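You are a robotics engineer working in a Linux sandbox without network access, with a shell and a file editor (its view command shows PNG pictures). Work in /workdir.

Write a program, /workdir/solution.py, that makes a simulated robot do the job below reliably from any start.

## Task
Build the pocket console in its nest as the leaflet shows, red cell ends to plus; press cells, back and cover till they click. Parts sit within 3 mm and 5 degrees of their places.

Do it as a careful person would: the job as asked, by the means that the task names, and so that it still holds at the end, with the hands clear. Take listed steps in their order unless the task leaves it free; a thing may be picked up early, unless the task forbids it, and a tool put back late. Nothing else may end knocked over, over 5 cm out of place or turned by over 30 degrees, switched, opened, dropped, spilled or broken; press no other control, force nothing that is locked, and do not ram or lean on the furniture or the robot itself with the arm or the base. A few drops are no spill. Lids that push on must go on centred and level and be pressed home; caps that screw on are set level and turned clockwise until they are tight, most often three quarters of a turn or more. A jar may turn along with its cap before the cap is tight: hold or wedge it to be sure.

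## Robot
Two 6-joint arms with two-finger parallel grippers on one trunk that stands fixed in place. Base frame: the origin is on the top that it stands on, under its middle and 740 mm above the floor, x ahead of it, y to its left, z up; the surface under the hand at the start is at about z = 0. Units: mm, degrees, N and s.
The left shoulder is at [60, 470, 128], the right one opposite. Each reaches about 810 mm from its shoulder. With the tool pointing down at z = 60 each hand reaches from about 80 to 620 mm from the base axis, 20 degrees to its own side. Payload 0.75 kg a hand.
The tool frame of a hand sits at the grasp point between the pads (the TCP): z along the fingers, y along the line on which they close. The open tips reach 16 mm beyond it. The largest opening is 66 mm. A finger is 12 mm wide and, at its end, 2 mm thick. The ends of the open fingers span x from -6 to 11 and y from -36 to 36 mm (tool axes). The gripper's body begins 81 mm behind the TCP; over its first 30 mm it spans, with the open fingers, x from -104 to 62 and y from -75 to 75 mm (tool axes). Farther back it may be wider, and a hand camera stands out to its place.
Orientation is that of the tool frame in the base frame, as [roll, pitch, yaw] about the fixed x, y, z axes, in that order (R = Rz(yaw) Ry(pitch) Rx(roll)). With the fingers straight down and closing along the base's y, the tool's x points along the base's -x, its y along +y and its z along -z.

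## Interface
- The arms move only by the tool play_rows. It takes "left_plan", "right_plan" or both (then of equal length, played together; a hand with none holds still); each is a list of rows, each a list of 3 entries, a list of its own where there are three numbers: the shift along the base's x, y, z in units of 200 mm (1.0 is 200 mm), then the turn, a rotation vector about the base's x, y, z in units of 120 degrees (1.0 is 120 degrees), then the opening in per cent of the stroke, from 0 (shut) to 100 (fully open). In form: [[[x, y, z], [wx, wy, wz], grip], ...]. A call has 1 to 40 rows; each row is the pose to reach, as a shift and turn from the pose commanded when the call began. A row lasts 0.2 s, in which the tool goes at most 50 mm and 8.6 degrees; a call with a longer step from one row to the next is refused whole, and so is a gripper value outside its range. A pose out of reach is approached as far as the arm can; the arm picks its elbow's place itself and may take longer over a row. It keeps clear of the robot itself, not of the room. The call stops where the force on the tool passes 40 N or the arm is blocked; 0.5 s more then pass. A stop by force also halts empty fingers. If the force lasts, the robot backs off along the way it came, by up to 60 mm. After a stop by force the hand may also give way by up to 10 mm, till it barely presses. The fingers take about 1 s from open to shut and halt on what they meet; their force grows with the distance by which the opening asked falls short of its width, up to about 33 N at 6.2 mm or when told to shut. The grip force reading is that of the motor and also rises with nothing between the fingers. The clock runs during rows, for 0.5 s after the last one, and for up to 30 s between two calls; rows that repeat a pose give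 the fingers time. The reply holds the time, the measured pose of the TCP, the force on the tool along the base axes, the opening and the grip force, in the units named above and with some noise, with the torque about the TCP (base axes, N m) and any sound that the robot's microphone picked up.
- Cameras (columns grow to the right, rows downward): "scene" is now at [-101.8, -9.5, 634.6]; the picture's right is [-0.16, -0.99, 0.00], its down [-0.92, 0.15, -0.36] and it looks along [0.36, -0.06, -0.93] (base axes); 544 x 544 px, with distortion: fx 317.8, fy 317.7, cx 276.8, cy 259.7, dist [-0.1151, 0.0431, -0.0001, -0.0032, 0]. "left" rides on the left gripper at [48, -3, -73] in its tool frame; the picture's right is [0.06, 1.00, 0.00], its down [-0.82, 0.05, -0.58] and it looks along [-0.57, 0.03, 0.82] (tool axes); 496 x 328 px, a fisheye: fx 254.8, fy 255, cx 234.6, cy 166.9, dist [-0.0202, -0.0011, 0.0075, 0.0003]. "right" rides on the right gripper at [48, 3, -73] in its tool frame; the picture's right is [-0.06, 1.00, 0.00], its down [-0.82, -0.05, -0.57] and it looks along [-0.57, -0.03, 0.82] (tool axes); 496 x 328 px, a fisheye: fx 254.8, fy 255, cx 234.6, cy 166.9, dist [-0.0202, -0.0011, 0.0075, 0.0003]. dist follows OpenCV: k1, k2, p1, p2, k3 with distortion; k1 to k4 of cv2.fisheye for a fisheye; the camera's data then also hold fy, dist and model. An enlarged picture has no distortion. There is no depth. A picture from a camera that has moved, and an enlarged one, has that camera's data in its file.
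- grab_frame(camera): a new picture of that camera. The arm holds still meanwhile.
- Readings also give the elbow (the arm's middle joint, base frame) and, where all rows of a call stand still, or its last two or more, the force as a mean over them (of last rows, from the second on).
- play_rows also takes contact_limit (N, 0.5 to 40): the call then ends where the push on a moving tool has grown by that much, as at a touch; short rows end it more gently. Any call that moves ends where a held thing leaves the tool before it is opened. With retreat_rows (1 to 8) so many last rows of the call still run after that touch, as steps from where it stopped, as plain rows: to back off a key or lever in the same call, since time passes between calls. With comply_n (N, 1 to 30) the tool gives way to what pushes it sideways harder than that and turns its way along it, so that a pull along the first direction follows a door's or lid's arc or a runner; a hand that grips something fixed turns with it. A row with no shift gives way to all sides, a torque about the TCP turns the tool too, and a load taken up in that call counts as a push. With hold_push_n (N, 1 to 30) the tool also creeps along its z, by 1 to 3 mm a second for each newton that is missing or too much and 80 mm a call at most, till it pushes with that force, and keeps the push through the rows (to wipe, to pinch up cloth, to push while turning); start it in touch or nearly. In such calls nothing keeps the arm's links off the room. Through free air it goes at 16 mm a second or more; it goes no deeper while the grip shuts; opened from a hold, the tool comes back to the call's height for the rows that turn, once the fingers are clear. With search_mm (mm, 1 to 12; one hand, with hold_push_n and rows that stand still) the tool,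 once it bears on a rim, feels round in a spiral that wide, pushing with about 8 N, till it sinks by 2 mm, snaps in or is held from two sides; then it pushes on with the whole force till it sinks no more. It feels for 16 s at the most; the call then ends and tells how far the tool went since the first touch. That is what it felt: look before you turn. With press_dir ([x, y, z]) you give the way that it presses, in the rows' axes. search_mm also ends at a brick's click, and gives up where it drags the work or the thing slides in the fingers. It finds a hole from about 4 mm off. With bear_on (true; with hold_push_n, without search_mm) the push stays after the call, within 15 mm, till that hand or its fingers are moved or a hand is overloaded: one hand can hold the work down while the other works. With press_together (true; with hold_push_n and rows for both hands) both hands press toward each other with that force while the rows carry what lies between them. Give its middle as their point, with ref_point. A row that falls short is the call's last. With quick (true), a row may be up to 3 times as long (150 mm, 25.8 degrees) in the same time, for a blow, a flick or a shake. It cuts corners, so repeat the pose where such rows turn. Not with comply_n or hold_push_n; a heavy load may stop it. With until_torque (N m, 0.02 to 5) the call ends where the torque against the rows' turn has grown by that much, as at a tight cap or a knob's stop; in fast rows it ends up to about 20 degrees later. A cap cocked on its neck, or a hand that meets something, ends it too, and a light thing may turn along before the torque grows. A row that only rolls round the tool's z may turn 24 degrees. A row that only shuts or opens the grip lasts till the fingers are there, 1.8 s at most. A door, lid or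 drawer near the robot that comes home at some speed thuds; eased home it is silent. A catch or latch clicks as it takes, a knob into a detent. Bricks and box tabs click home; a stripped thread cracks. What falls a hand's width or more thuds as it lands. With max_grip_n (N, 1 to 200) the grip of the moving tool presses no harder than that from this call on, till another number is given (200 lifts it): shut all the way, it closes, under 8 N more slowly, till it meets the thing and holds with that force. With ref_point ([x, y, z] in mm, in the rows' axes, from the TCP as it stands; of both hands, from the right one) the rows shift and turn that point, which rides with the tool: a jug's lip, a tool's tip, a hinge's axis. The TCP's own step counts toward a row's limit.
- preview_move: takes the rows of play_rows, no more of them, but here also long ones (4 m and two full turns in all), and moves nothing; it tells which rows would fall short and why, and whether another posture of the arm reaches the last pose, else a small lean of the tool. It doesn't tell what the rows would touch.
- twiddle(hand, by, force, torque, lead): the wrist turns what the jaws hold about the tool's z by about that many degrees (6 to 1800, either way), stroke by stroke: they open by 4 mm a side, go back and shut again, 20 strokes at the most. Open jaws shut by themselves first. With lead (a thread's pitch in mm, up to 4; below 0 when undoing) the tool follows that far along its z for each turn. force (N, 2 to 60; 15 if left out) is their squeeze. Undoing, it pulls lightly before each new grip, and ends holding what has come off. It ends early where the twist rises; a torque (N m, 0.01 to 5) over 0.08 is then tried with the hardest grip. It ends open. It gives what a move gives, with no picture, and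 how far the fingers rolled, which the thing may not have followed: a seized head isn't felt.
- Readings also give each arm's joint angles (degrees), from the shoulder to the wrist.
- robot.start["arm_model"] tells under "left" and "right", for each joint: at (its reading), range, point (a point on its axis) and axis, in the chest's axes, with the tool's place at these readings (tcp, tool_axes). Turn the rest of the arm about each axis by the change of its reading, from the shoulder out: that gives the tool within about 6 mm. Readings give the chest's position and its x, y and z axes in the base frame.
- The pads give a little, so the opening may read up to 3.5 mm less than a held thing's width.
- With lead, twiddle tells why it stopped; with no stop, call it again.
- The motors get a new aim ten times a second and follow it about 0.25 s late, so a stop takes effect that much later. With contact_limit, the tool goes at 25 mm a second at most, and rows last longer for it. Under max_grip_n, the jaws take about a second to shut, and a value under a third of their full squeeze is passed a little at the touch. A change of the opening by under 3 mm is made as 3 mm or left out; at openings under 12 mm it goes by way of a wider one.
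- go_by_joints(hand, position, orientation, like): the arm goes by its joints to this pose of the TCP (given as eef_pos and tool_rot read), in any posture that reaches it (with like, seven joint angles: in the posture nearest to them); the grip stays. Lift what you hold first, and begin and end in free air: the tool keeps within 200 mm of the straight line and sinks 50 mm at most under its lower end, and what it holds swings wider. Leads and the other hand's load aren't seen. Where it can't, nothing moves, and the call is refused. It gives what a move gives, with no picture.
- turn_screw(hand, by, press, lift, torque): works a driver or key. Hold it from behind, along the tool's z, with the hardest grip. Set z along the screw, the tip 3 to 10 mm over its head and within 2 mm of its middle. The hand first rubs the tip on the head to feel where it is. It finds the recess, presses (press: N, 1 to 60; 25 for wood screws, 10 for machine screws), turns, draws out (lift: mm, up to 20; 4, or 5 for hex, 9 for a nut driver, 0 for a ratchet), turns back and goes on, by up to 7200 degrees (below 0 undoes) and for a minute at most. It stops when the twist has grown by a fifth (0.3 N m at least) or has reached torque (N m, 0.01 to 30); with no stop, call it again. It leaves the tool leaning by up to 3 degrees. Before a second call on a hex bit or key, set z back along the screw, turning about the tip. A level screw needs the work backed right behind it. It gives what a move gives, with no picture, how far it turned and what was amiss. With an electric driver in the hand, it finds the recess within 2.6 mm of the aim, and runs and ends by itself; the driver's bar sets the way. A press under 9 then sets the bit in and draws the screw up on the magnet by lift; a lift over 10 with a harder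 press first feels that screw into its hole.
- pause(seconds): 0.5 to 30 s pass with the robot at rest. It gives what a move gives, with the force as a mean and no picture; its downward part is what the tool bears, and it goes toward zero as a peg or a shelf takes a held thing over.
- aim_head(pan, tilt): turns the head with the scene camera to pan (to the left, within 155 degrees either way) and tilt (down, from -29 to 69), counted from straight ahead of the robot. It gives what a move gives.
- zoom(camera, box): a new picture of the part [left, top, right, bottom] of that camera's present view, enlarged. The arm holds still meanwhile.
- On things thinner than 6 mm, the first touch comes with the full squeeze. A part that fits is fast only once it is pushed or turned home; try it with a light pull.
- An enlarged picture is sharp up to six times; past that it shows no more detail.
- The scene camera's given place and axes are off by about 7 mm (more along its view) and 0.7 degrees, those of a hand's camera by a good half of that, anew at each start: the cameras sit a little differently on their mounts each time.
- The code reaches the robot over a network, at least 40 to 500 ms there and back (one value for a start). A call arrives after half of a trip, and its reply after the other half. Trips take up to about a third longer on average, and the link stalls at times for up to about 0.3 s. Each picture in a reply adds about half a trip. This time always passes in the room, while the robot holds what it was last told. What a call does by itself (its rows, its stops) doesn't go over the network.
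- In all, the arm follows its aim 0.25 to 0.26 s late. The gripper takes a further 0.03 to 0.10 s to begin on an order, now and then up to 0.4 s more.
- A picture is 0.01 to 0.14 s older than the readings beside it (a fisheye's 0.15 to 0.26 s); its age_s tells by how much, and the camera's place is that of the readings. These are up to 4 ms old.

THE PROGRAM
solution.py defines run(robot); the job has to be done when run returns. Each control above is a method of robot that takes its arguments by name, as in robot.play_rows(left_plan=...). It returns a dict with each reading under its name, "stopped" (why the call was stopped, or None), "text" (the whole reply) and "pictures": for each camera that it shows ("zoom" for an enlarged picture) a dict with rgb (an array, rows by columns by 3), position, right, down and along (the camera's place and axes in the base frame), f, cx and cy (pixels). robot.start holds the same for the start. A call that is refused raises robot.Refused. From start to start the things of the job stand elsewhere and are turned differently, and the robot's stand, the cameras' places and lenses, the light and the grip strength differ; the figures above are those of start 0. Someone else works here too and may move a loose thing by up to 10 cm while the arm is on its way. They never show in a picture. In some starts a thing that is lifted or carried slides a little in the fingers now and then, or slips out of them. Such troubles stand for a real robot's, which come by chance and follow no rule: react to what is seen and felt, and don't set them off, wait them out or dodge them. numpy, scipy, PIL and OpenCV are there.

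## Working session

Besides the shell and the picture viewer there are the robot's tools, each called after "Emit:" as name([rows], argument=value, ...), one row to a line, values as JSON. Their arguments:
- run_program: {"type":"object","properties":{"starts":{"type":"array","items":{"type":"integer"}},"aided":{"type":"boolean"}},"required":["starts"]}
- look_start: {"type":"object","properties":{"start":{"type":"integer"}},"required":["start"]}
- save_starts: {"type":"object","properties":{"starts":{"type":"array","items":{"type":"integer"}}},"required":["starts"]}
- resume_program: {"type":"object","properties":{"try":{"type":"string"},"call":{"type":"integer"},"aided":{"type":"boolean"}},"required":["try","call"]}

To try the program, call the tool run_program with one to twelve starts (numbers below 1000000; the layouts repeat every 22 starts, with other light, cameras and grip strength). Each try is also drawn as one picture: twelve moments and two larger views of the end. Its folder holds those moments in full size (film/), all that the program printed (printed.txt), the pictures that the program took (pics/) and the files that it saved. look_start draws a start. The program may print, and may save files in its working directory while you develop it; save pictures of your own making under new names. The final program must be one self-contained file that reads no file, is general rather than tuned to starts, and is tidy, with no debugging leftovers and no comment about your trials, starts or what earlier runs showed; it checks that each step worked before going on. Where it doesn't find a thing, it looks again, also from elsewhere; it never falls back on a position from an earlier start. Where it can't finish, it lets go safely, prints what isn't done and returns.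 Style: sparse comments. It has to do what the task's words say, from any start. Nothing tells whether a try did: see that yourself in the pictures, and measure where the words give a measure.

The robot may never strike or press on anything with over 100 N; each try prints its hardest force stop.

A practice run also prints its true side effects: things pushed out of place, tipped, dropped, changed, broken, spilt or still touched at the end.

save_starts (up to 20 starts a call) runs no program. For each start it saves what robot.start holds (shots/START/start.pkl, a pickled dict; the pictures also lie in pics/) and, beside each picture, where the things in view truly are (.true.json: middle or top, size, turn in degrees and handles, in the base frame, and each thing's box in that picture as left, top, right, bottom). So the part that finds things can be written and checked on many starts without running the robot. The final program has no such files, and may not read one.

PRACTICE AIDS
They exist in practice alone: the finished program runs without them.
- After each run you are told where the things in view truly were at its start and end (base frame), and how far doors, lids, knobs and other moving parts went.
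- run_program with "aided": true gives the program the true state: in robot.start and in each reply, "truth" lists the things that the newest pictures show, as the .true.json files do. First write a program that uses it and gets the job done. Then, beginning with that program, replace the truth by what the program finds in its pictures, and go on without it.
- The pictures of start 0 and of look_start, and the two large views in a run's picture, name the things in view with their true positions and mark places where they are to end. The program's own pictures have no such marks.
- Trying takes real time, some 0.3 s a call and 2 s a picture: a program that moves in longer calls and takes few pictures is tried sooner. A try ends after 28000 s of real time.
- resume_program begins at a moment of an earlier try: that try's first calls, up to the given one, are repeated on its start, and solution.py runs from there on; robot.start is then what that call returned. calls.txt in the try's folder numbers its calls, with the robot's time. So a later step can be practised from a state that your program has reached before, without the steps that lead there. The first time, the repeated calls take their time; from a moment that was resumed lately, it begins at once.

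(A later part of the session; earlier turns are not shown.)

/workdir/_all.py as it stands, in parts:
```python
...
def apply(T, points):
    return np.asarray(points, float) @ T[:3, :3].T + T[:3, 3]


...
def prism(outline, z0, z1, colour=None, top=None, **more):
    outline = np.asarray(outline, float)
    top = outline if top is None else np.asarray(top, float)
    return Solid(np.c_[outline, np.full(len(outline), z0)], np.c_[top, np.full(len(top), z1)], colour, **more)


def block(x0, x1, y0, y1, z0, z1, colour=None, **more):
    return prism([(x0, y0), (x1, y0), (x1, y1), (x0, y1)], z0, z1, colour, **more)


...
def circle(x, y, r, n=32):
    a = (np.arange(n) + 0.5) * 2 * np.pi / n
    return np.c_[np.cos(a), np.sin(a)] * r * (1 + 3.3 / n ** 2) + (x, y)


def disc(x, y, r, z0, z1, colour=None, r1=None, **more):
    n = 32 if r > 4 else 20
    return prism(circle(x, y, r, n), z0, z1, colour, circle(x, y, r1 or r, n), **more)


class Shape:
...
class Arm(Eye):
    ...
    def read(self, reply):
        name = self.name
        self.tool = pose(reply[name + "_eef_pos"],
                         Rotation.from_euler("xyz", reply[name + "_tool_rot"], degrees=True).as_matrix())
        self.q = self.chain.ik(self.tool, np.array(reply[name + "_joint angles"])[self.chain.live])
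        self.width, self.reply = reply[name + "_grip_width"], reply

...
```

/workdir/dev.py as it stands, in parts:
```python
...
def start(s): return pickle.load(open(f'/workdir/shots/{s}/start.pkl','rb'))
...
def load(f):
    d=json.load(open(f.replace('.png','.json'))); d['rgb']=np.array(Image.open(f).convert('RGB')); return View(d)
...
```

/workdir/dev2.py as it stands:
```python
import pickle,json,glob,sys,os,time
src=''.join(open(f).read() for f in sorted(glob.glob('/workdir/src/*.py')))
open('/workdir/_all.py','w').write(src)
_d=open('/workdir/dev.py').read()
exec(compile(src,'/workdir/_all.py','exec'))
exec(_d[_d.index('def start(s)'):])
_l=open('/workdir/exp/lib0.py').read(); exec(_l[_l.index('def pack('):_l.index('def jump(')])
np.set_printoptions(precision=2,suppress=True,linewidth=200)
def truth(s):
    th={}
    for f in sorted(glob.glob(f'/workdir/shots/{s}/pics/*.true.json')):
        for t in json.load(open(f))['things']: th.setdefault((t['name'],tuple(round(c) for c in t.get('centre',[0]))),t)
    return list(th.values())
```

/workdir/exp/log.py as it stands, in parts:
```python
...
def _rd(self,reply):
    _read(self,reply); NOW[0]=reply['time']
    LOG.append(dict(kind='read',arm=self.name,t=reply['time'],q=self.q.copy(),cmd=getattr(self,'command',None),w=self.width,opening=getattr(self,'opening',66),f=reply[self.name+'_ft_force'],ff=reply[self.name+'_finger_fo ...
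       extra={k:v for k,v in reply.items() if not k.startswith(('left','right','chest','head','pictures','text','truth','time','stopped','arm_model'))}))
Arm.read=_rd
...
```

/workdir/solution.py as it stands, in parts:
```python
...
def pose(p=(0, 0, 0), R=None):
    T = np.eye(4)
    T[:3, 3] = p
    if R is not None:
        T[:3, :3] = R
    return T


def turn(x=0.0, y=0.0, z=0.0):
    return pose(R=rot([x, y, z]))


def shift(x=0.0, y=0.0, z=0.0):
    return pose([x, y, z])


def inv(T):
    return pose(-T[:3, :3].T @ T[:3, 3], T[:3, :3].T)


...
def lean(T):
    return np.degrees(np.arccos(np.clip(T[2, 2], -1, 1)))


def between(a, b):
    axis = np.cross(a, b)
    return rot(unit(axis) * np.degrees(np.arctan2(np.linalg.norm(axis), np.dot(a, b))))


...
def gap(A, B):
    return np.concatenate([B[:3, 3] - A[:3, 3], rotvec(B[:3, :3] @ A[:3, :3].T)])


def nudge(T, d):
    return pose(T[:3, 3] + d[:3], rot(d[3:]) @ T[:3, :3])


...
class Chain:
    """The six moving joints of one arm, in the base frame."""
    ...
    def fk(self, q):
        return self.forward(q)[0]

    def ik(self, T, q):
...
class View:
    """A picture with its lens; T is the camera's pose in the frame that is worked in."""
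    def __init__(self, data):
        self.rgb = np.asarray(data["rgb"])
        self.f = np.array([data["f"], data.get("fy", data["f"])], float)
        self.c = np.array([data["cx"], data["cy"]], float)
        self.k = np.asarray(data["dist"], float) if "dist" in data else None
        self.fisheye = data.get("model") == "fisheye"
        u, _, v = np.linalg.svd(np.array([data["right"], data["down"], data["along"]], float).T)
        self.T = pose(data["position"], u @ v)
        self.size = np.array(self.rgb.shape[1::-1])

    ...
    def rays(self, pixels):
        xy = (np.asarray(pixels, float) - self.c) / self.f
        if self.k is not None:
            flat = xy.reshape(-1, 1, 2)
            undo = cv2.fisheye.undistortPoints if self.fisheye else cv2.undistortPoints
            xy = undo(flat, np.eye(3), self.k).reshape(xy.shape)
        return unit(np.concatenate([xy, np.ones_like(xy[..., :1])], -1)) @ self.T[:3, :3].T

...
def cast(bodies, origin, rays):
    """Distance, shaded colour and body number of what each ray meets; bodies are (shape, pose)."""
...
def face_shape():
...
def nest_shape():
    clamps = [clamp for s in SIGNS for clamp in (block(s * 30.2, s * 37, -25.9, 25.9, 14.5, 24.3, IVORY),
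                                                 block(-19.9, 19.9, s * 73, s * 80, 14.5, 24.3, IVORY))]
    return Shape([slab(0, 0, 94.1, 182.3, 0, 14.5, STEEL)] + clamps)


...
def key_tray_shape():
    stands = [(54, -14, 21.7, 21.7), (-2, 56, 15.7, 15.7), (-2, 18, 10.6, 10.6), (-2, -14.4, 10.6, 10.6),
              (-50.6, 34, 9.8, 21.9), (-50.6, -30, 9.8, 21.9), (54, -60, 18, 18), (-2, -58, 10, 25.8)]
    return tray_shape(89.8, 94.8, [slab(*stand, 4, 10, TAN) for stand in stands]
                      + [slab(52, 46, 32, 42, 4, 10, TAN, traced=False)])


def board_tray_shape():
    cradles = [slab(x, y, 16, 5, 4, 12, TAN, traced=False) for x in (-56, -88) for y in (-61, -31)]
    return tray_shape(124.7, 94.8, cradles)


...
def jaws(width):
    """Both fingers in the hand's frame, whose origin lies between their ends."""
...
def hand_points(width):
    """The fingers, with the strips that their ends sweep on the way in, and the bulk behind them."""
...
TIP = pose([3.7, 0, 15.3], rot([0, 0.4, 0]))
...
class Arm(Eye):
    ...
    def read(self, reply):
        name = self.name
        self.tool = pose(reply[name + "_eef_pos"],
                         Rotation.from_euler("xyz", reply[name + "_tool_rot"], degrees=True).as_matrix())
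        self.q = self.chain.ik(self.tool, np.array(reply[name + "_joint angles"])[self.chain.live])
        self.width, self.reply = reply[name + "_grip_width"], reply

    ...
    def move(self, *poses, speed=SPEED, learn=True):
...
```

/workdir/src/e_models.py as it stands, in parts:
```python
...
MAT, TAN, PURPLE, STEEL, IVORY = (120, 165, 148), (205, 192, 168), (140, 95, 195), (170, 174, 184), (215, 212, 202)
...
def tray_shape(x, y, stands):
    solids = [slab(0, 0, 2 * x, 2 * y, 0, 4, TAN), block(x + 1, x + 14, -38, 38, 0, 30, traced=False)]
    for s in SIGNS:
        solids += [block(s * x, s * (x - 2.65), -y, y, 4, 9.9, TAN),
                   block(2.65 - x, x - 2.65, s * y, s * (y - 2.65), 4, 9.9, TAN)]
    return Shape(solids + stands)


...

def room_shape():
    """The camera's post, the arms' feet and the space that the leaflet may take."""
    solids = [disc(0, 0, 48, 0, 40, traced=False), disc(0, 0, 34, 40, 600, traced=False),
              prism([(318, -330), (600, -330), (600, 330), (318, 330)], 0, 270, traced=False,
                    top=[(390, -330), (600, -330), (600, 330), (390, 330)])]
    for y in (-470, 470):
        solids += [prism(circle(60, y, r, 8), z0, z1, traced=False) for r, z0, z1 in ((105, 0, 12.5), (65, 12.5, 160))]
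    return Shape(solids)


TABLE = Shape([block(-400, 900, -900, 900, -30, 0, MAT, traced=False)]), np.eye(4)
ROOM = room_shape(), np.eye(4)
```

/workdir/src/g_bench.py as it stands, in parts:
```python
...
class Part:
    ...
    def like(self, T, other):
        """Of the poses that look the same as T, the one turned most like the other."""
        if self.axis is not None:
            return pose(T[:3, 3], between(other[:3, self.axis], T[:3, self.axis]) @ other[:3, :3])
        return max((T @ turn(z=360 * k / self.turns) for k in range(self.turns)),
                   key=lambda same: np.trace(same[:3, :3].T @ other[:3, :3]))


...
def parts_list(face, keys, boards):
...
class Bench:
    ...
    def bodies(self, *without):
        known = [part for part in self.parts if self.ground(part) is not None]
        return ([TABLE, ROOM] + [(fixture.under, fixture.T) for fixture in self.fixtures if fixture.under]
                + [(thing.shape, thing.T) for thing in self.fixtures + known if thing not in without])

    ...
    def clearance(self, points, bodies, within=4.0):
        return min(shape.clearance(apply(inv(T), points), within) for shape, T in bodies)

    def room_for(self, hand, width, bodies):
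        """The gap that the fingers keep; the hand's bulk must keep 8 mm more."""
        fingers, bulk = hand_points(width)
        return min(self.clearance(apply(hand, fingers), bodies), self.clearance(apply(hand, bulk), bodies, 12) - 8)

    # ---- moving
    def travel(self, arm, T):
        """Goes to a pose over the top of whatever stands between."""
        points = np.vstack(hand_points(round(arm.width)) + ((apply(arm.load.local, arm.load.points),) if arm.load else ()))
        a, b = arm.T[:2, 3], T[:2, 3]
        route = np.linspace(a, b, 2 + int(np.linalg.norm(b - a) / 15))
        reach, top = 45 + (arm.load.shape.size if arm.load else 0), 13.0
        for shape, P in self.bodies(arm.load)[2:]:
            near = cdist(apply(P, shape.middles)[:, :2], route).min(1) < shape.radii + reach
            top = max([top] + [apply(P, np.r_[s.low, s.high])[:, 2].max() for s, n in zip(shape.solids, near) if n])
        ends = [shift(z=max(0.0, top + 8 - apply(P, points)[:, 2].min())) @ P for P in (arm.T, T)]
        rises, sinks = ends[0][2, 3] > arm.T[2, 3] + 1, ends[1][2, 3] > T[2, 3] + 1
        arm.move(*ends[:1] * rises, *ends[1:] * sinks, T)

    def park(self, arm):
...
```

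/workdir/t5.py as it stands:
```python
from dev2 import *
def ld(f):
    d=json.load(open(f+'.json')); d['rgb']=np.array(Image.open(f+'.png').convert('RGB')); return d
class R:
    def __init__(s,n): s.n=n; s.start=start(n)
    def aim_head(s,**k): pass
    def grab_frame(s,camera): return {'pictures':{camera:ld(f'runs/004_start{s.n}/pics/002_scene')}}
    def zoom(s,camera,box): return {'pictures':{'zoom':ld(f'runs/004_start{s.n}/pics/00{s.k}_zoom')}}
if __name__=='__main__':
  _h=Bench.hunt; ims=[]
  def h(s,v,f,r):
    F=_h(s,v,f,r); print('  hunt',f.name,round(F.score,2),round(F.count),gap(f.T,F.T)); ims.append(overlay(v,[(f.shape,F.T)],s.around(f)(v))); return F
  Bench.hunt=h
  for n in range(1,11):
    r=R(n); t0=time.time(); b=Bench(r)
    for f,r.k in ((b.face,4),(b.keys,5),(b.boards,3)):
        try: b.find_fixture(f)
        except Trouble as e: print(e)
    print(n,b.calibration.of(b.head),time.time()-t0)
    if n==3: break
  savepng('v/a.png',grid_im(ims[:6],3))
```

View /workdir/v/a.png

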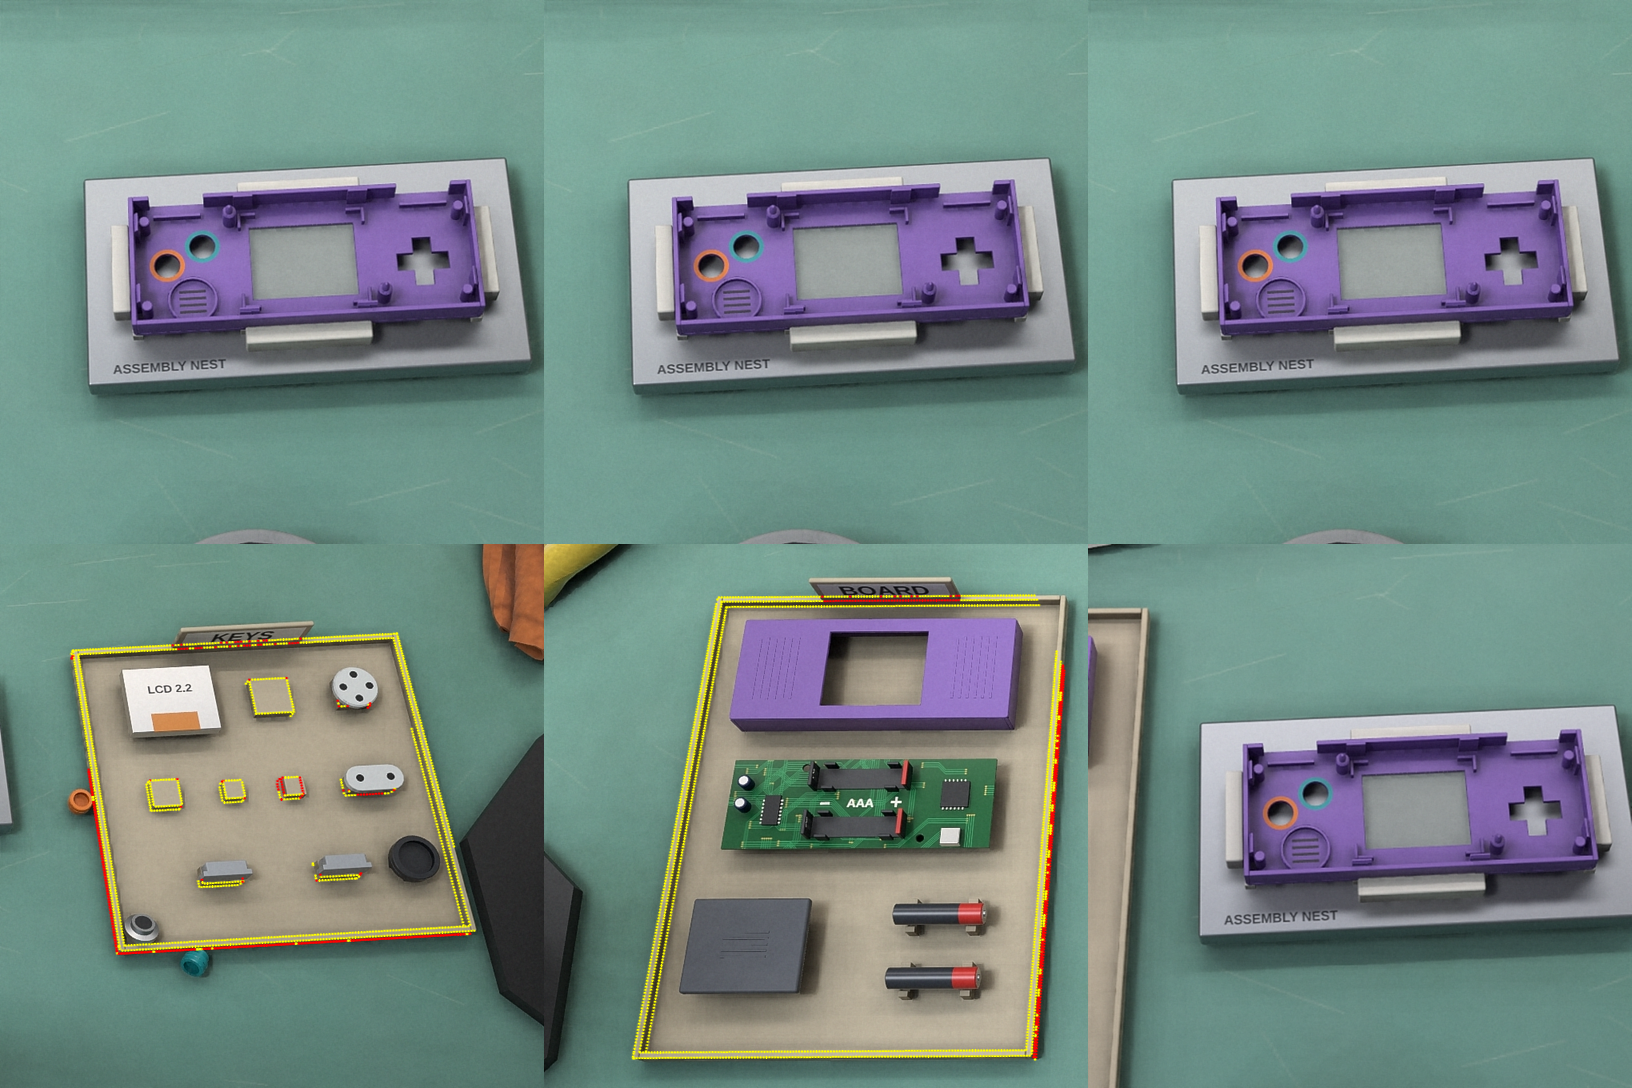

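```bash
cd /workdir; python - <<'E'
s=open('src/e_models.py').read()
a=s.index('def room_shape')
s=s[:a]+'''TABLE = Shape([block(-400, 900, -900, 900, -30, 0, MAT, traced=False)]), np.eye(4)
FEET = Shape([prism(circle(60, y, r, 8), z0, z1, traced=False) for y in (-470, 470)
              for r, z0, z1 in ((105, 0, 12.5), (65, 12.5, 160))] + [disc(0, 0, 48, 0, 40, traced=False)]), np.eye(4)
POST_AND_LEAFLET = Shape([disc(0, 0, 34, 40, 600), prism([(318, -330), (600, -330), (600, 330), (318, 330)], 0, 270,
                                                         top=[(390, -330), (600, -330), (600, 330), (390, 330)])]), np.eye(4)
'''
s=s.replace("block(x + 1, x + 14, -38, 38, 0, 30, traced=False)","block(x - 3, x + 12, -42, 42, 0, 30, traced=False)")
open('src/e_models.py','w').write(s)
s=open('src/g_bench.py').read()
s=s.replace("[TABLE, ROOM]","[TABLE, FEET]").replace("self.clearance(apply(hand, bulk), bodies, 12) - 8)","\n                   self.clearance(apply(hand, bulk), bodies + [POST_AND_LEAFLET], 12) - 8)").replace("bodies), \n","bodies),\n")
open('src/g_bench.py','w').write(s)
E
sed -i 's/\[ROOM\]/[FEET]/' exp/e7.py; sed -i '/if n==3: break/d' t5.py; python t5.py | grep -v "tray 0.[789]"
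```

```text
  hunt face 0.83 442 [-4.14  0.75 -5.08  0.06  0.7   0.38]
1 [ 0.07 -0.1   2.26  0.09 -0.54 -0.12] 3.0317440032958984
  hunt face 0.83 443 [-9.14  1.    8.65 -0.27 -0.24 -0.33]
2 [ 4.85 -2.12 -6.75  0.61  0.46 -0.06] 2.9721312522888184
  hunt face 0.8 448 [-7.45  1.59  4.21  0.4  -0.36  0.07]
3 [ 4.36 -0.15 -2.8   0.03  0.43 -0.03] 2.9311535358428955
  hunt face 0.82 448 [-5.39 -1.47 -1.63 -0.31  0.29 -0.68]
  hunt board tray 1.0 331 [-2.31 -1.41  0.46 -0.08 -0.12  0.07]
4 [ 1.59 -0.59  0.73  0.33 -0.1   0.02] 2.974369764328003
  hunt face 0.81 448 [-10.33   0.43  10.7   -0.51  -0.23  -0.69]
5 [ 4.58 -1.85 -9.45  0.52  0.37  0.02] 2.829319953918457
  hunt face 0.82 446 [-7.99  1.4  10.03  0.09  0.45 -0.1 ]
6 [  1.36   0.55 -11.27   0.04  -0.24  -0.03] 2.827052116394043
  hunt face 0.82 449 [  1.12  -0.49 -16.03   0.05  -0.01   0.25]
7 [ 1.06 -0.96 16.04  0.26  0.1  -0.01] 2.877476930618286
  hunt face 0.82 450 [-5.89  0.36  3.79  0.39 -0.36  0.16]
8 [ 3.57  1.23 -1.89 -0.23  0.49  0.02] 2.6393256187438965
  hunt face 0.82 444 [-2.77  0.55 -6.66  0.48  0.13  0.13]
9 [-0.41 -0.28  5.96  0.03 -0.28  0.02] 2.8449528217315674
  hunt face 0.82 452 [-5.82 -1.31  0.77 -0.61  0.08  0.15]
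10 [ 2.39 -0.87 -0.83  0.5   0.04  0.02] 2.6799044609069824
```

```bash
cd /workdir; cat src/*.py exp/log.py exp/e7.py > solution.py
```

```text
(no output)
```

Emit:
run_program(starts=[7,17], aided=true)

```text
start 7: the program crashed; ended at 5 s after 8 calls; force stops 0; side effects: none; picture: runs/012_start7/film.png
truly, at the start (base frame, mm): screen module middle [192.0, -219.0, 14.0], turned -90.0 degrees; small speaker middle [111.0, -178.0, 12.0], turned 36.0 degrees; cross keycap middle [57.0, -213.0, 14.0], turned 53.0 degrees; round orange keycap middle [239.0, -187.0, 6.0], turned -69.0 degrees; round teal keycap middle [65.0, -290.0, 10.0], turned -79.0 degrees; shoulder keycap middle [90.0, -231.0, 15.0], turned -90.0 degrees; shoulder keycap middle [90.0, -295.0, 15.0], turned -90.0 degrees; round contact pad middle [194.0, -325.0, 13.0], turned -90.0 degrees; oval contact pad middle [138.0, -323.0, 13.0], turned -90.0 degrees; console main board middle [151.0, 212.0, 20.0], turned -107.0 degrees; small cell middle [82.0, 185.0, 14.0], turned -107.0 degrees; small cell middle [52.0, 195.0, 14.0], turned -107.0 degrees; console back middle [227.0, 172.0, 12.0], turned 78.0 degrees; battery cover middle [94.0, 278.0, 15.0], turned -107.0 degrees; pocket console leaflet middle [426.0, -77.0, 133.0], turned -92.0 degrees; console face middle [170.0, -30.0, 29.0], turned -90.0 degrees
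truly, at the end (base frame, mm): screen module middle [192.0, -219.0, 14.0], turned -90.0 degrees; small speaker middle [111.0, -178.0, 12.0], turned 36.0 degrees; cross keycap middle [57.0, -213.0, 14.0], turned 53.0 degrees; round orange keycap middle [239.0, -187.0, 6.0], turned -69.0 degrees; round teal keycap middle [65.0, -290.0, 10.0], turned -79.0 degrees; shoulder keycap middle [90.0, -231.0, 15.0], turned -90.0 degrees; shoulder keycap middle [90.0, -295.0, 15.0], turned -90.0 degrees; round contact pad middle [194.0, -325.0, 13.0], turned -90.0 degrees; oval contact pad middle [138.0, -323.0, 13.0], turned -90.0 degrees; console main board middle [151.0, 212.0, 20.0], turned -107.0 degrees; small cell middle [82.0, 185.0, 14.0], turned -107.0 degrees; small cell middle [52.0, 195.0, 14.0], turned -107.0 degrees; console back middle [227.0, 172.0, 12.0], turned 78.0 degrees; battery cover middle [94.0, 278.0, 15.0], turned -107.0 degrees; pocket console leaflet middle [426.0, -77.0, 133.0], turned -92.0 degrees; console face middle [170.0, -30.0, 29.0], turned -90.0 degrees
Traceback (most recent call last):
  File "solution.py", line 1278, in run
    b.park(b.left); b.park(b.right)
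    ~~~~~~^^^^^^^^
  File "solution.py", line 1146, in park
    self.travel(arm, T)
    ~~~~~~~~~~~^^^^^^^^
  File "solution.py", line 1141, in travel
    arm.move(*ends[:1] * rises, *ends[1:] * sinks, T)
              ~~~~~~~~~^~~~~~~
TypeError: can't multiply sequence by non-int of type 'numpy.bool'

start 17: the program crashed; ended at 6 s after 8 calls; force stops 0; side effects: none; picture: runs/012_start17/film.png
truly, at the start (base frame, mm): screen module middle [192.0, -219.0, 14.0], turned -90.0 degrees; small speaker middle [65.0, -349.0, 11.0], turned -17.0 degrees; cross keycap middle [69.0, -187.0, 10.0], turned 8.0 degrees; round orange keycap middle [188.0, -159.0, 6.0], turned -12.0 degrees; round teal keycap middle [112.0, -186.0, 10.0], turned -180.0 degrees; shoulder keycap middle [90.0, -231.0, 15.0], turned -90.0 degrees; shoulder keycap middle [90.0, -295.0, 15.0], turned -90.0 degrees; round contact pad middle [194.0, -325.0, 13.0], turned -90.0 degrees; oval contact pad middle [138.0, -323.0, 13.0], turned -90.0 degrees; console main board middle [134.0, 199.0, 20.0], turned -100.0 degrees; small cell middle [69.0, 163.0, 14.0], turned -100.0 degrees; small cell middle [38.0, 168.0, 14.0], turned -100.0 degrees; console back middle [207.0, 186.0, 12.0], turned -100.0 degrees; battery cover middle [69.0, 256.0, 15.0], turned -100.0 degrees; pocket console leaflet middle [429.0, -36.0, 133.0], turned -93.0 degrees; console face middle [170.0, -30.0, 29.0], turned -90.0 degrees
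truly, at the end (base frame, mm): screen module middle [192.0, -219.0, 14.0], turned -90.0 degrees; small speaker middle [65.0, -349.0, 11.0], turned -17.0 degrees; cross keycap middle [69.0, -187.0, 10.0], turned 8.0 degrees; round orange keycap middle [188.0, -159.0, 6.0], turned -12.0 degrees; round teal keycap middle [112.0, -186.0, 10.0], turned -180.0 degrees; shoulder keycap middle [90.0, -231.0, 15.0], turned -90.0 degrees; shoulder keycap middle [90.0, -295.0, 15.0], turned -90.0 degrees; round contact pad middle [194.0, -325.0, 13.0], turned -90.0 degrees; oval contact pad middle [138.0, -323.0, 13.0], turned -90.0 degrees; console main board middle [134.0, 199.0, 20.0], turned -100.0 degrees; small cell middle [69.0, 163.0, 14.0], turned -100.0 degrees; small cell middle [38.0, 168.0, 14.0], turned -100.0 degrees; console back middle [207.0, 186.0, 12.0], turned -100.0 degrees; battery cover middle [69.0, 256.0, 15.0], turned -100.0 degrees; pocket console leaflet middle [429.0, -36.0, 133.0], turned -93.0 degrees; console face middle [170.0, -30.0, 29.0], turned -90.0 degrees
Traceback (most recent call last):
  File "solution.py", line 1278, in run
    b.park(b.left); b.park(b.right)
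    ~~~~~~^^^^^^^^
  File "solution.py", line 1146, in park
    self.travel(arm, T)
    ~~~~~~~~~~~^^^^^^^^
  File "solution.py", line 1141, in travel
    arm.move(*ends[:1] * rises, *ends[1:] * sinks, T)
              ~~~~~~~~~^~~~~~~
TypeError: can't multiply sequence by non-int of type 'numpy.bool'
```

```bash
cd /workdir; python - <<'E'
s=open('src/g_bench.py').read()
s=s.replace('''        rises, sinks = ends[0][2, 3] > arm.T[2, 3] + 1, ends[1][2, 3] > T[2, 3] + 1
        arm.move(*ends[:1] * rises, *ends[1:] * sinks, T)
''','''        arm.move(*[high for high, low in zip(ends, (arm.T, T)) if high[2, 3] > low[2, 3] + 1], T)
''')
open('src/g_bench.py','w').write(s)
E
cat > mock.py <<'E'
"""python mock.py START [file]: runs solution.py on a crude local robot"""
import sys,os,pickle,json,glob,time,copy
import numpy as np
S=int(sys.argv[1]); path=os.path.abspath(sys.argv[2] if len(sys.argv)>2 else 'solution.py')
os.makedirs(f'/workdir/mockrun/{S}',exist_ok=True); os.chdir(f'/workdir/mockrun/{S}')
for f in glob.glob('*'): os.remove(f)
exec(compile(''.join(open(f).read() for f in sorted(glob.glob('/workdir/src/[a-g]_*.py'))),'mocksrc','exec'))
rng=np.random.default_rng(S)
class Robot:
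    class Refused(Exception): pass
    def __init__(s):
        s.start=st=pickle.load(open(f'/workdir/shots/{S}/start.pkl','rb')); s.t=0.0; s.n=0
        th={}
        for f in sorted(glob.glob(f'/workdir/shots/{S}/pics/*.true.json')):
            for t in json.load(open(f))['things']:
                if abs(t['centre'][1])<450: th[t['name']]=t
        P=lambda n:shift(*th[n]['centre'][:2])@turn(z=th[n]['yaw']+90)
        class Fx: pass
        s.fx=[Fx(),Fx(),Fx()]
        for f,T in zip(s.fx,(P('console face') if 'console face' in th else shift(170,-30),P('screen module')@shift(-52,-46),P('console main board')@shift(-2,0))): f.T=T
        s.parts=parts_list(*s.fx); s.static=[TABLE,FEET,(face_shape(),s.fx[0].T),(nest_shape(),s.fx[0].T),(key_tray_shape(),s.fx[1].T),(board_tray_shape(),s.fx[2].T)]
        s.pose={}
        for p in s.parts:
            if p.on: s.pose[p]=p.T
            if p.name=='back': s.pose[p]=P('console back')@shift(z=4)
            if not p.on:
                t=[v for k,v in th.items() if p.name.split()[0] in k][0]; best=None
                for az in range(0,360,15):
                    T=shift(*t['centre'])@turn(z=az)@turn(y=t['tilt'])@turn(z=t['yaw']-az)@shift(*-p.shape.middle)
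                    c=min(sh.clearance(apply(inv(B)@T,p.points),3) for sh,B in s.static)+rng.random()*.2
                    if best is None or c>best[0]: best=c,T
                s.pose[p]=best[1]; s.fall(p,False)
        s.A={}
        for n in('left','right'):
            a=Fx(); a.ch=Chain(st['arm_model'][n],shift(z=128)); a.cmd=pose(st[n+'_eef_pos'],Rotation.from_euler('xyz',st[n+'_tool_rot'],degrees=True).as_matrix())
            a.qc=a.ch.ik(a.cmd,np.array(st[n+'_joint angles'])[a.ch.live]); a.q=a.qc.copy(); a.off=rng.normal(size=6)*[.5,.4,.3,2.5,2.5,2.5]; a.w=66.; a.held=None
            a.cam=inv(a.cmd@TIP)@View(st['pictures'][n]).T; a.true=nudge(a.cam,rng.normal(size=6)*[2,2,2,.3,.3,.3]); s.A[n]=a
        s.head=View(st['pictures']['scene']).T; s.head_true=nudge(s.head,rng.normal(size=6)*[4,4,5,.4,.4,.4])
    def others(s,p): return s.static+[(o.shape,T) for o,T in s.pose.items() if o is not p]
    def fall(s,p,right=True):
        T=s.pose[p]
        if right and lean(T)<32: m=apply(T,p.shape.middle); T=shift(*m)@pose(R=between(T[:3,2],[0,0,1]))@shift(*-m)@T
        c=lambda T:min(sh.clearance(apply(inv(B)@T,p.points),3) for sh,B in s.others(p)); k=0
        while c(T)<-.3 and k<8: T=shift(z=.2)@T; k+=1
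        for _ in range(60):
            if c(shift(z=-.15)@T)<-.1: break
            T=shift(z=-max(.15,c(T)))@T
        s.pose[p]=T
    def hand(s,a): return a.ch.fk(a.q+a.off)@TIP
    def reply(s,**k):
        r=dict(time=s.t,stopped=None,text='',**k)
        for n,a in s.A.items():
            T=a.ch.fk(a.q); r.update({n+'_eef_pos':list(T[:3,3].round(1)),n+'_tool_rot':list(Rotation.from_matrix(T[:3,:3]).as_euler('xyz',degrees=True).round(1)),n+'_joint angles':list(np.insert(a.q,2,0).round(1)),n+'_grip_width':a.w,n+'_ft_force':[0,0,0],n+'_finger_force':0})
        return r
    def preview_move(s,**k): return {'text':'all reached'}
    def pause(s,seconds): s.t+=seconds; return s.reply()
    def aim_head(s,pan,tilt): return s.reply()
    def play_rows(s,**k):
        n=[x for x in k if x.endswith('_plan')][0]; rows=k[n]; a=s.A[n[:-5]]; C=last=a.cmd; assert 1<=len(rows)<=40; json.dumps(k)
        for d,w,g in rows:
            T=nudge(C,np.r_[np.array(d)*200,np.array(w)*120]); e=gap(last,T); last=T; assert np.linalg.norm(e[:3])<=50 and np.linalg.norm(e[3:])<=8.6 and 0<=g<=100
            a.qc=a.ch.ik(T,a.qc); assert np.all(a.qc>a.ch.range[:,0]) and np.all(a.qc<a.ch.range[:,1]),a.qc
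            c=a.qc+[0,.5,.85,0,.05,0]; b=np.array([.17,1,.45,.1,.15,.13]); q=np.clip(a.q,c-b,c+b); q0=a.q; a.q=q; s.t+=.2
            H=s.hand(a); pts=apply(H,hand_points(round(a.w))[0])
            if a.held: s.pose[a.held]=H@a.rel; pts=np.vstack([pts,apply(s.pose[a.held],a.held.points)])
            c=min(sh.clearance(apply(inv(B),pts),1) for sh,B in s.others(a.held))
            if c<-.7: print(f'  mock: t={s.t:.0f} overlap {c:.1f} at',H[:3,3].round(),a.held and a.held.name)
        a.cmd=last; s.t+=.7; g=round(g*.66); H=s.hand(a)
        if a.held and g>a.w: p=a.held; a.held=None; s.fall(p)
        if not a.held:
            for p,T in s.pose.items():
                L=apply(inv(H)@T,p.points); L=L[(abs(L[:,0])<5)&(L[:,2]<.6)&(L[:,2]>-25)&(abs(L[:,1])<a.w/2+1)]
                if len(L) and np.ptp(L[:,1])>g: a.held=p; a.rel=shift(y=-(L[:,1].max()+L[:,1].min())/2)@inv(H)@T; a.w=np.ptp(L[:,1])-.3; s.pose[p]=H@a.rel; break
            else: a.w=float(g)
        return s.reply()
    def render(s,camera,box=None):
        d=dict(s.start['pictures'][camera]); v=View(d); bodies=s.others(None)
        if camera=='scene': v.T,true=s.head,s.head_true
        else: a=s.A[camera]; v.T=a.ch.fk(a.q)@TIP@a.cam; true=s.hand(a)@a.true; bodies=bodies+[(jaws(round(a.w*2)/2),s.hand(a))]
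        T0=v.T; v.T=np.eye(4)
        if box is not None:
            r=v.rays(np.array([box[:2],box[2:],[box[0],box[3]],[box[2],box[1]]])); r=r[:,:2]/r[:,2:]; lo,hi=r.min(0),r.max(0); N=300; f=N/(hi-lo).max()
            d=dict(rgb=np.zeros((N,N,3)),f=f,cx=-lo[0]*f,cy=-lo[1]*f,right=d['right'],down=d['down'],along=d['along'],position=d['position']); v=View(d)
        v.T=true; px=np.stack(np.meshgrid(np.arange(v.size[0]),np.arange(v.size[1])),-1).reshape(-1,2)
        px=px+rng.uniform(-.5,.5,px.shape); rays=v.rays(px); dist,col,_=cast(bodies,true[:3,3],rays); p=true[:3,3]+rays*np.minimum(dist,1e4)[:,None]
        col=np.where(np.isnan(col),np.where(np.abs(p[:,1:2])>360,60,150+14*np.sin(p[:,2:])*3),col)
        d['rgb']=np.clip(cv2.GaussianBlur(col.reshape(v.size[1],v.size[0],3),(0,0),.8)+rng.normal(size=(v.size[1],v.size[0],3))*2,0,255).astype(np.uint8)
        d.update(position=T0[:3,3],right=T0[:3,0],down=T0[:3,1],along=T0[:3,2]); return d
    def grab_frame(s,camera): return {'pictures':{camera:s.render(camera)}}
    def zoom(s,camera,box): json.dumps(box); return {'pictures':{'zoom':s.render(camera,box)}}
r=Robot(); t0=time.time(); G={'MOCK':r}; exec(compile(open(path).read(),path,'exec'),G)
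try: G['run'](r)
finally:
    print('sim',round(r.t),'real',round(time.time()-t0))
    for p in r.parts:
        goal=(r.pose[p.base] if p.base in r.pose else p.base.T)@p.seat; d=gap(goal,p.like(r.pose[p],goal))
        if np.abs(d[:3]).max()<15: print(p.name,d.round(1),end='; ')
E
cat src/*.py exp/log.py exp/e7.py > solution.py; python mock.py 7; cut -c1-170 mockrun/7/say.txt
```

```text
sim 95 real 11
0 #2 obs scene face 0.88 490 [-2.72 -0.44 -0.04  0.5   0.69  0.62]
0 #4 obs scene key tray 0.84 497 [-0.99  1.2   6.55  0.35  0.88  0.4 ]
0 #6 obs scene board tray 0.86 508 [-6.58 -6.06 21.16 -3.19  1.02 -0.85]
14 #10 obs left board tray 0.83 381 [-30.36  28.3   -2.23   5.1    4.87   2.44]
19 #11 obs left board tray 0.76 333 [ 9.58 -2.52  0.47  0.21  0.32 -0.05]
23 #12 obs left face 0.96 480 [ 2.78 -2.57 -0.44  0.02  0.08 -0.25]
27 #13 obs left face 0.93 393 [ 1.34 -1.71  0.5  -0.19 -0.54 -0.18]
37 #17 obs right key tray 0.9 309 [14.59  1.45  0.4   0.73 -1.85 -2.59]
44 #18 obs right key tray 0.76 349 [ 0.39 -0.75 -0.27 -0.08 -0.14 -0.07]
47 #19 obs right face 0.95 515 [-1.09  2.27  0.35  0.32 -0.38  0.13]
52 #20 obs right face 0.93 378 [0.34 0.45 0.16 0.04 0.07 0.16]
[ 0.56 -0.21 -0.29 -4.52 -4.72 -0.25  0.   -0.03 -0.08  0.43 -0.22  0.  ] [ 0.29 -0.07 -0.07  1.9   1.36 -2.89  0.15 -0.03  0.02 -0.05 -0.07 -0.02] [ 5.43 -2.3  -1.14  0.
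face [168.92 -30.22  -0.16   0.3 ]
key tray [ 139.07 -264.56    0.03    0.35]
board tray [146.71 211.97  -0.01 -16.73]
(65, -349, 30, 0, 0) [ 86.21 -37.   158.96  -2.23  56.85  89.56] -25.15 {'text': 'all reached'}
(65, -349, 30, 90, 0) [ 87.63 -36.3  158.63  -1.94  56.15   0.83] -25.69 {'text': 'all reached'}
(65, -349, 30, -90, 0) None -42.0 {'text': 'all reached'}
(139, -371, 10, 0, 0) [ 50.36 -30.82 160.49  -2.22  48.96  53.74] -39.33 {'text': 'all reached'}
(139, -371, 10, 90, 30) [ 69.11  -3.88 146.05 -12.89  65.08 -10.76] 4.0 {'text': 'all reached'}
(31, -193, 10, 0, 0) [ 95.17  -0.24 133.02  -2.26  46.06  98.6 ] 4.0 {'text': 'all reached'}
(31, -193, 10, 0, -45) [122.61  16.73 124.79 -40.68  70.69 149.42] 4.0 {'text': 'all reached'}
(43, -121, 10, 90, 0) [ 92.54  11.26 117.12  -1.97  50.1    5.77] -28.93 {'text': 'all reached'}
(43, -121, 10, 180, 0) [ 92.98  10.83 117.76  -1.51  50.11 -84.08] 4.0 {'text': 'all reached'}
(43, -121, 10, -90, 0) None 4.0 {'text': 'all reached'}
(43, -121, 10, 0, -40) [113.41  21.68 112.49 -40.91  68.6  138.37] 4.0 {'text': 'all reached'}
(65, -349, 10, 180, 0) [ 88.77 -33.   161.65  -1.51  50.06 -88.3 ] -25.15 {'text': 'all reached'}
(65, -349, 10, 90, -30) None -63.65 {'text': 'all reached'}
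(65, -349, 10, -90, 30) None -53.15 {'text': 'all reached'}
travel [-0.08 -0.23 -0.38 -0.   -0.    0.02]
54 #21 obs right face 0.92 397 [0.17 0.31 0.07 0.03 0.11 0.08]
settle (0, 0, -6) [ 0.03  0.05  0.15  0.62 -0.07 -0.03] 1.7
settle (1, 0.5, -6) [-0.02 -0.09 -0.    0.02 -0.04 -0.03] 1.5
settle (0.6, 0.8, -6) [ 0.09  0.03 -0.01  0.12 -0.05 -0.03] 1.5
settle (0.6, 0.8, 0) [-0.02 -0.   -0.06 -0.37  0.09  0.01] 1.7
settle (-3, 2, 2) [-0.02 -0.01 -0.15 -0.49  0.09  0.02] 1.5
travel [ 0.05 -0.    0.07  0.03 -0.02 -0.  ]
66 #22 obs right face 0.95 520 [ 0.18  0.1  -0.03  0.09  0.05  0.04]
settle (0, 0, -6) [-0.2   0.   -0.12 -0.09  0.05 -0.03] 1.7
settle (1, 0.5, -6) [ 0.03 -0.13  0.05  0.12 -0.05  0.06] 1.5
settle (0.6, 0.8, -6) [ 0.13  0.09  0.04  0.21 -0.06 -0.04] 1.5
settle (0.6, 0.8, 0) [ 0.11  0.14  0.02 -0.38  0.08  0.01] 1.7
settle (-3, 2, 2) [-0.03  0.11 -0.14 -0.59  0.19  0.03] 1.5
travel [-0.08 -0.1  -0.15 -0.01 -0.03 -0.03]
77 #23 obs right face 0.87 239 [ 0.22 -0.1   0.57  0.23  0.13 -0.28]
settle (0, 0, -6) [ 0.05  0.03  0.15  0.03  0.02 -0.02] 1.7
settle (1, 0.5, -6) [-0.04  0.    0.03  0.26 -0.   -0.02] 1.5
settle (0.6, 0.8, -6) [-0.01  0.08  0.03  0.2  -0.09  0.08] 1.5
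settle (0.6, 0.8, 0) [-0.    0.12  0.05 -0.02 -0.05  0.01] 3.2
settle (-3, 2, 2) [ 0.05  0.1  -0.03 -0.2   0.06  0.03] 1.5
```

Emit:
run_program(starts=[17], aided=true)

```text
start 17: the program ran to its end; ended at 209 s after 138 calls; force stops 0; side effects: none; picture: runs/013_start17/film.png
truly, at the start (base frame, mm): screen module middle [192.0, -219.0, 14.0], turned -90.0 degrees; small speaker middle [65.0, -349.0, 11.0], turned -17.0 degrees; cross keycap middle [69.0, -187.0, 10.0], turned 8.0 degrees; round orange keycap middle [188.0, -159.0, 6.0], turned -12.0 degrees; round teal keycap middle [112.0, -186.0, 10.0], turned -180.0 degrees; shoulder keycap middle [90.0, -231.0, 15.0], turned -90.0 degrees; shoulder keycap middle [90.0, -295.0, 15.0], turned -90.0 degrees; round contact pad middle [194.0, -325.0, 13.0], turned -90.0 degrees; oval contact pad middle [138.0, -323.0, 13.0], turned -90.0 degrees; console main board middle [134.0, 199.0, 20.0], turned -100.0 degrees; small cell middle [69.0, 163.0, 14.0], turned -100.0 degrees; small cell middle [38.0, 168.0, 14.0], turned -100.0 degrees; console back middle [207.0, 186.0, 12.0], turned -100.0 degrees; battery cover middle [69.0, 256.0, 15.0], turned -100.0 degrees; pocket console leaflet middle [429.0, -36.0, 133.0], turned -93.0 degrees; console face middle [170.0, -30.0, 29.0], turned -90.0 degrees
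truly, at the end (base frame, mm): screen module middle [192.0, -219.0, 14.0], turned -90.0 degrees; small speaker middle [65.0, -349.0, 11.0], turned -17.0 degrees; cross keycap middle [69.0, -187.0, 10.0], turned 8.0 degrees; round orange keycap middle [188.0, -159.0, 6.0], turned -12.0 degrees; round teal keycap middle [112.0, -186.0, 10.0], turned -180.0 degrees; shoulder keycap middle [90.0, -231.0, 15.0], turned -90.0 degrees; shoulder keycap middle [90.0, -295.0, 15.0], turned -90.0 degrees; round contact pad middle [194.0, -325.0, 13.0], turned -90.0 degrees; oval contact pad middle [138.0, -323.0, 13.0], turned -90.0 degrees; console main board middle [134.0, 199.0, 20.0], turned -100.0 degrees; small cell middle [69.0, 163.0, 14.0], turned -100.0 degrees; small cell middle [38.0, 168.0, 14.0], turned -100.0 degrees; console back middle [207.0, 186.0, 12.0], turned -100.0 degrees; battery cover middle [69.0, 256.0, 15.0], turned -100.0 degrees; key tray middle [140.0, -265.0, 15.0], turned -90.0 degrees; board tray middle [132.0, 199.0, 15.0], turned -100.0 degrees
```

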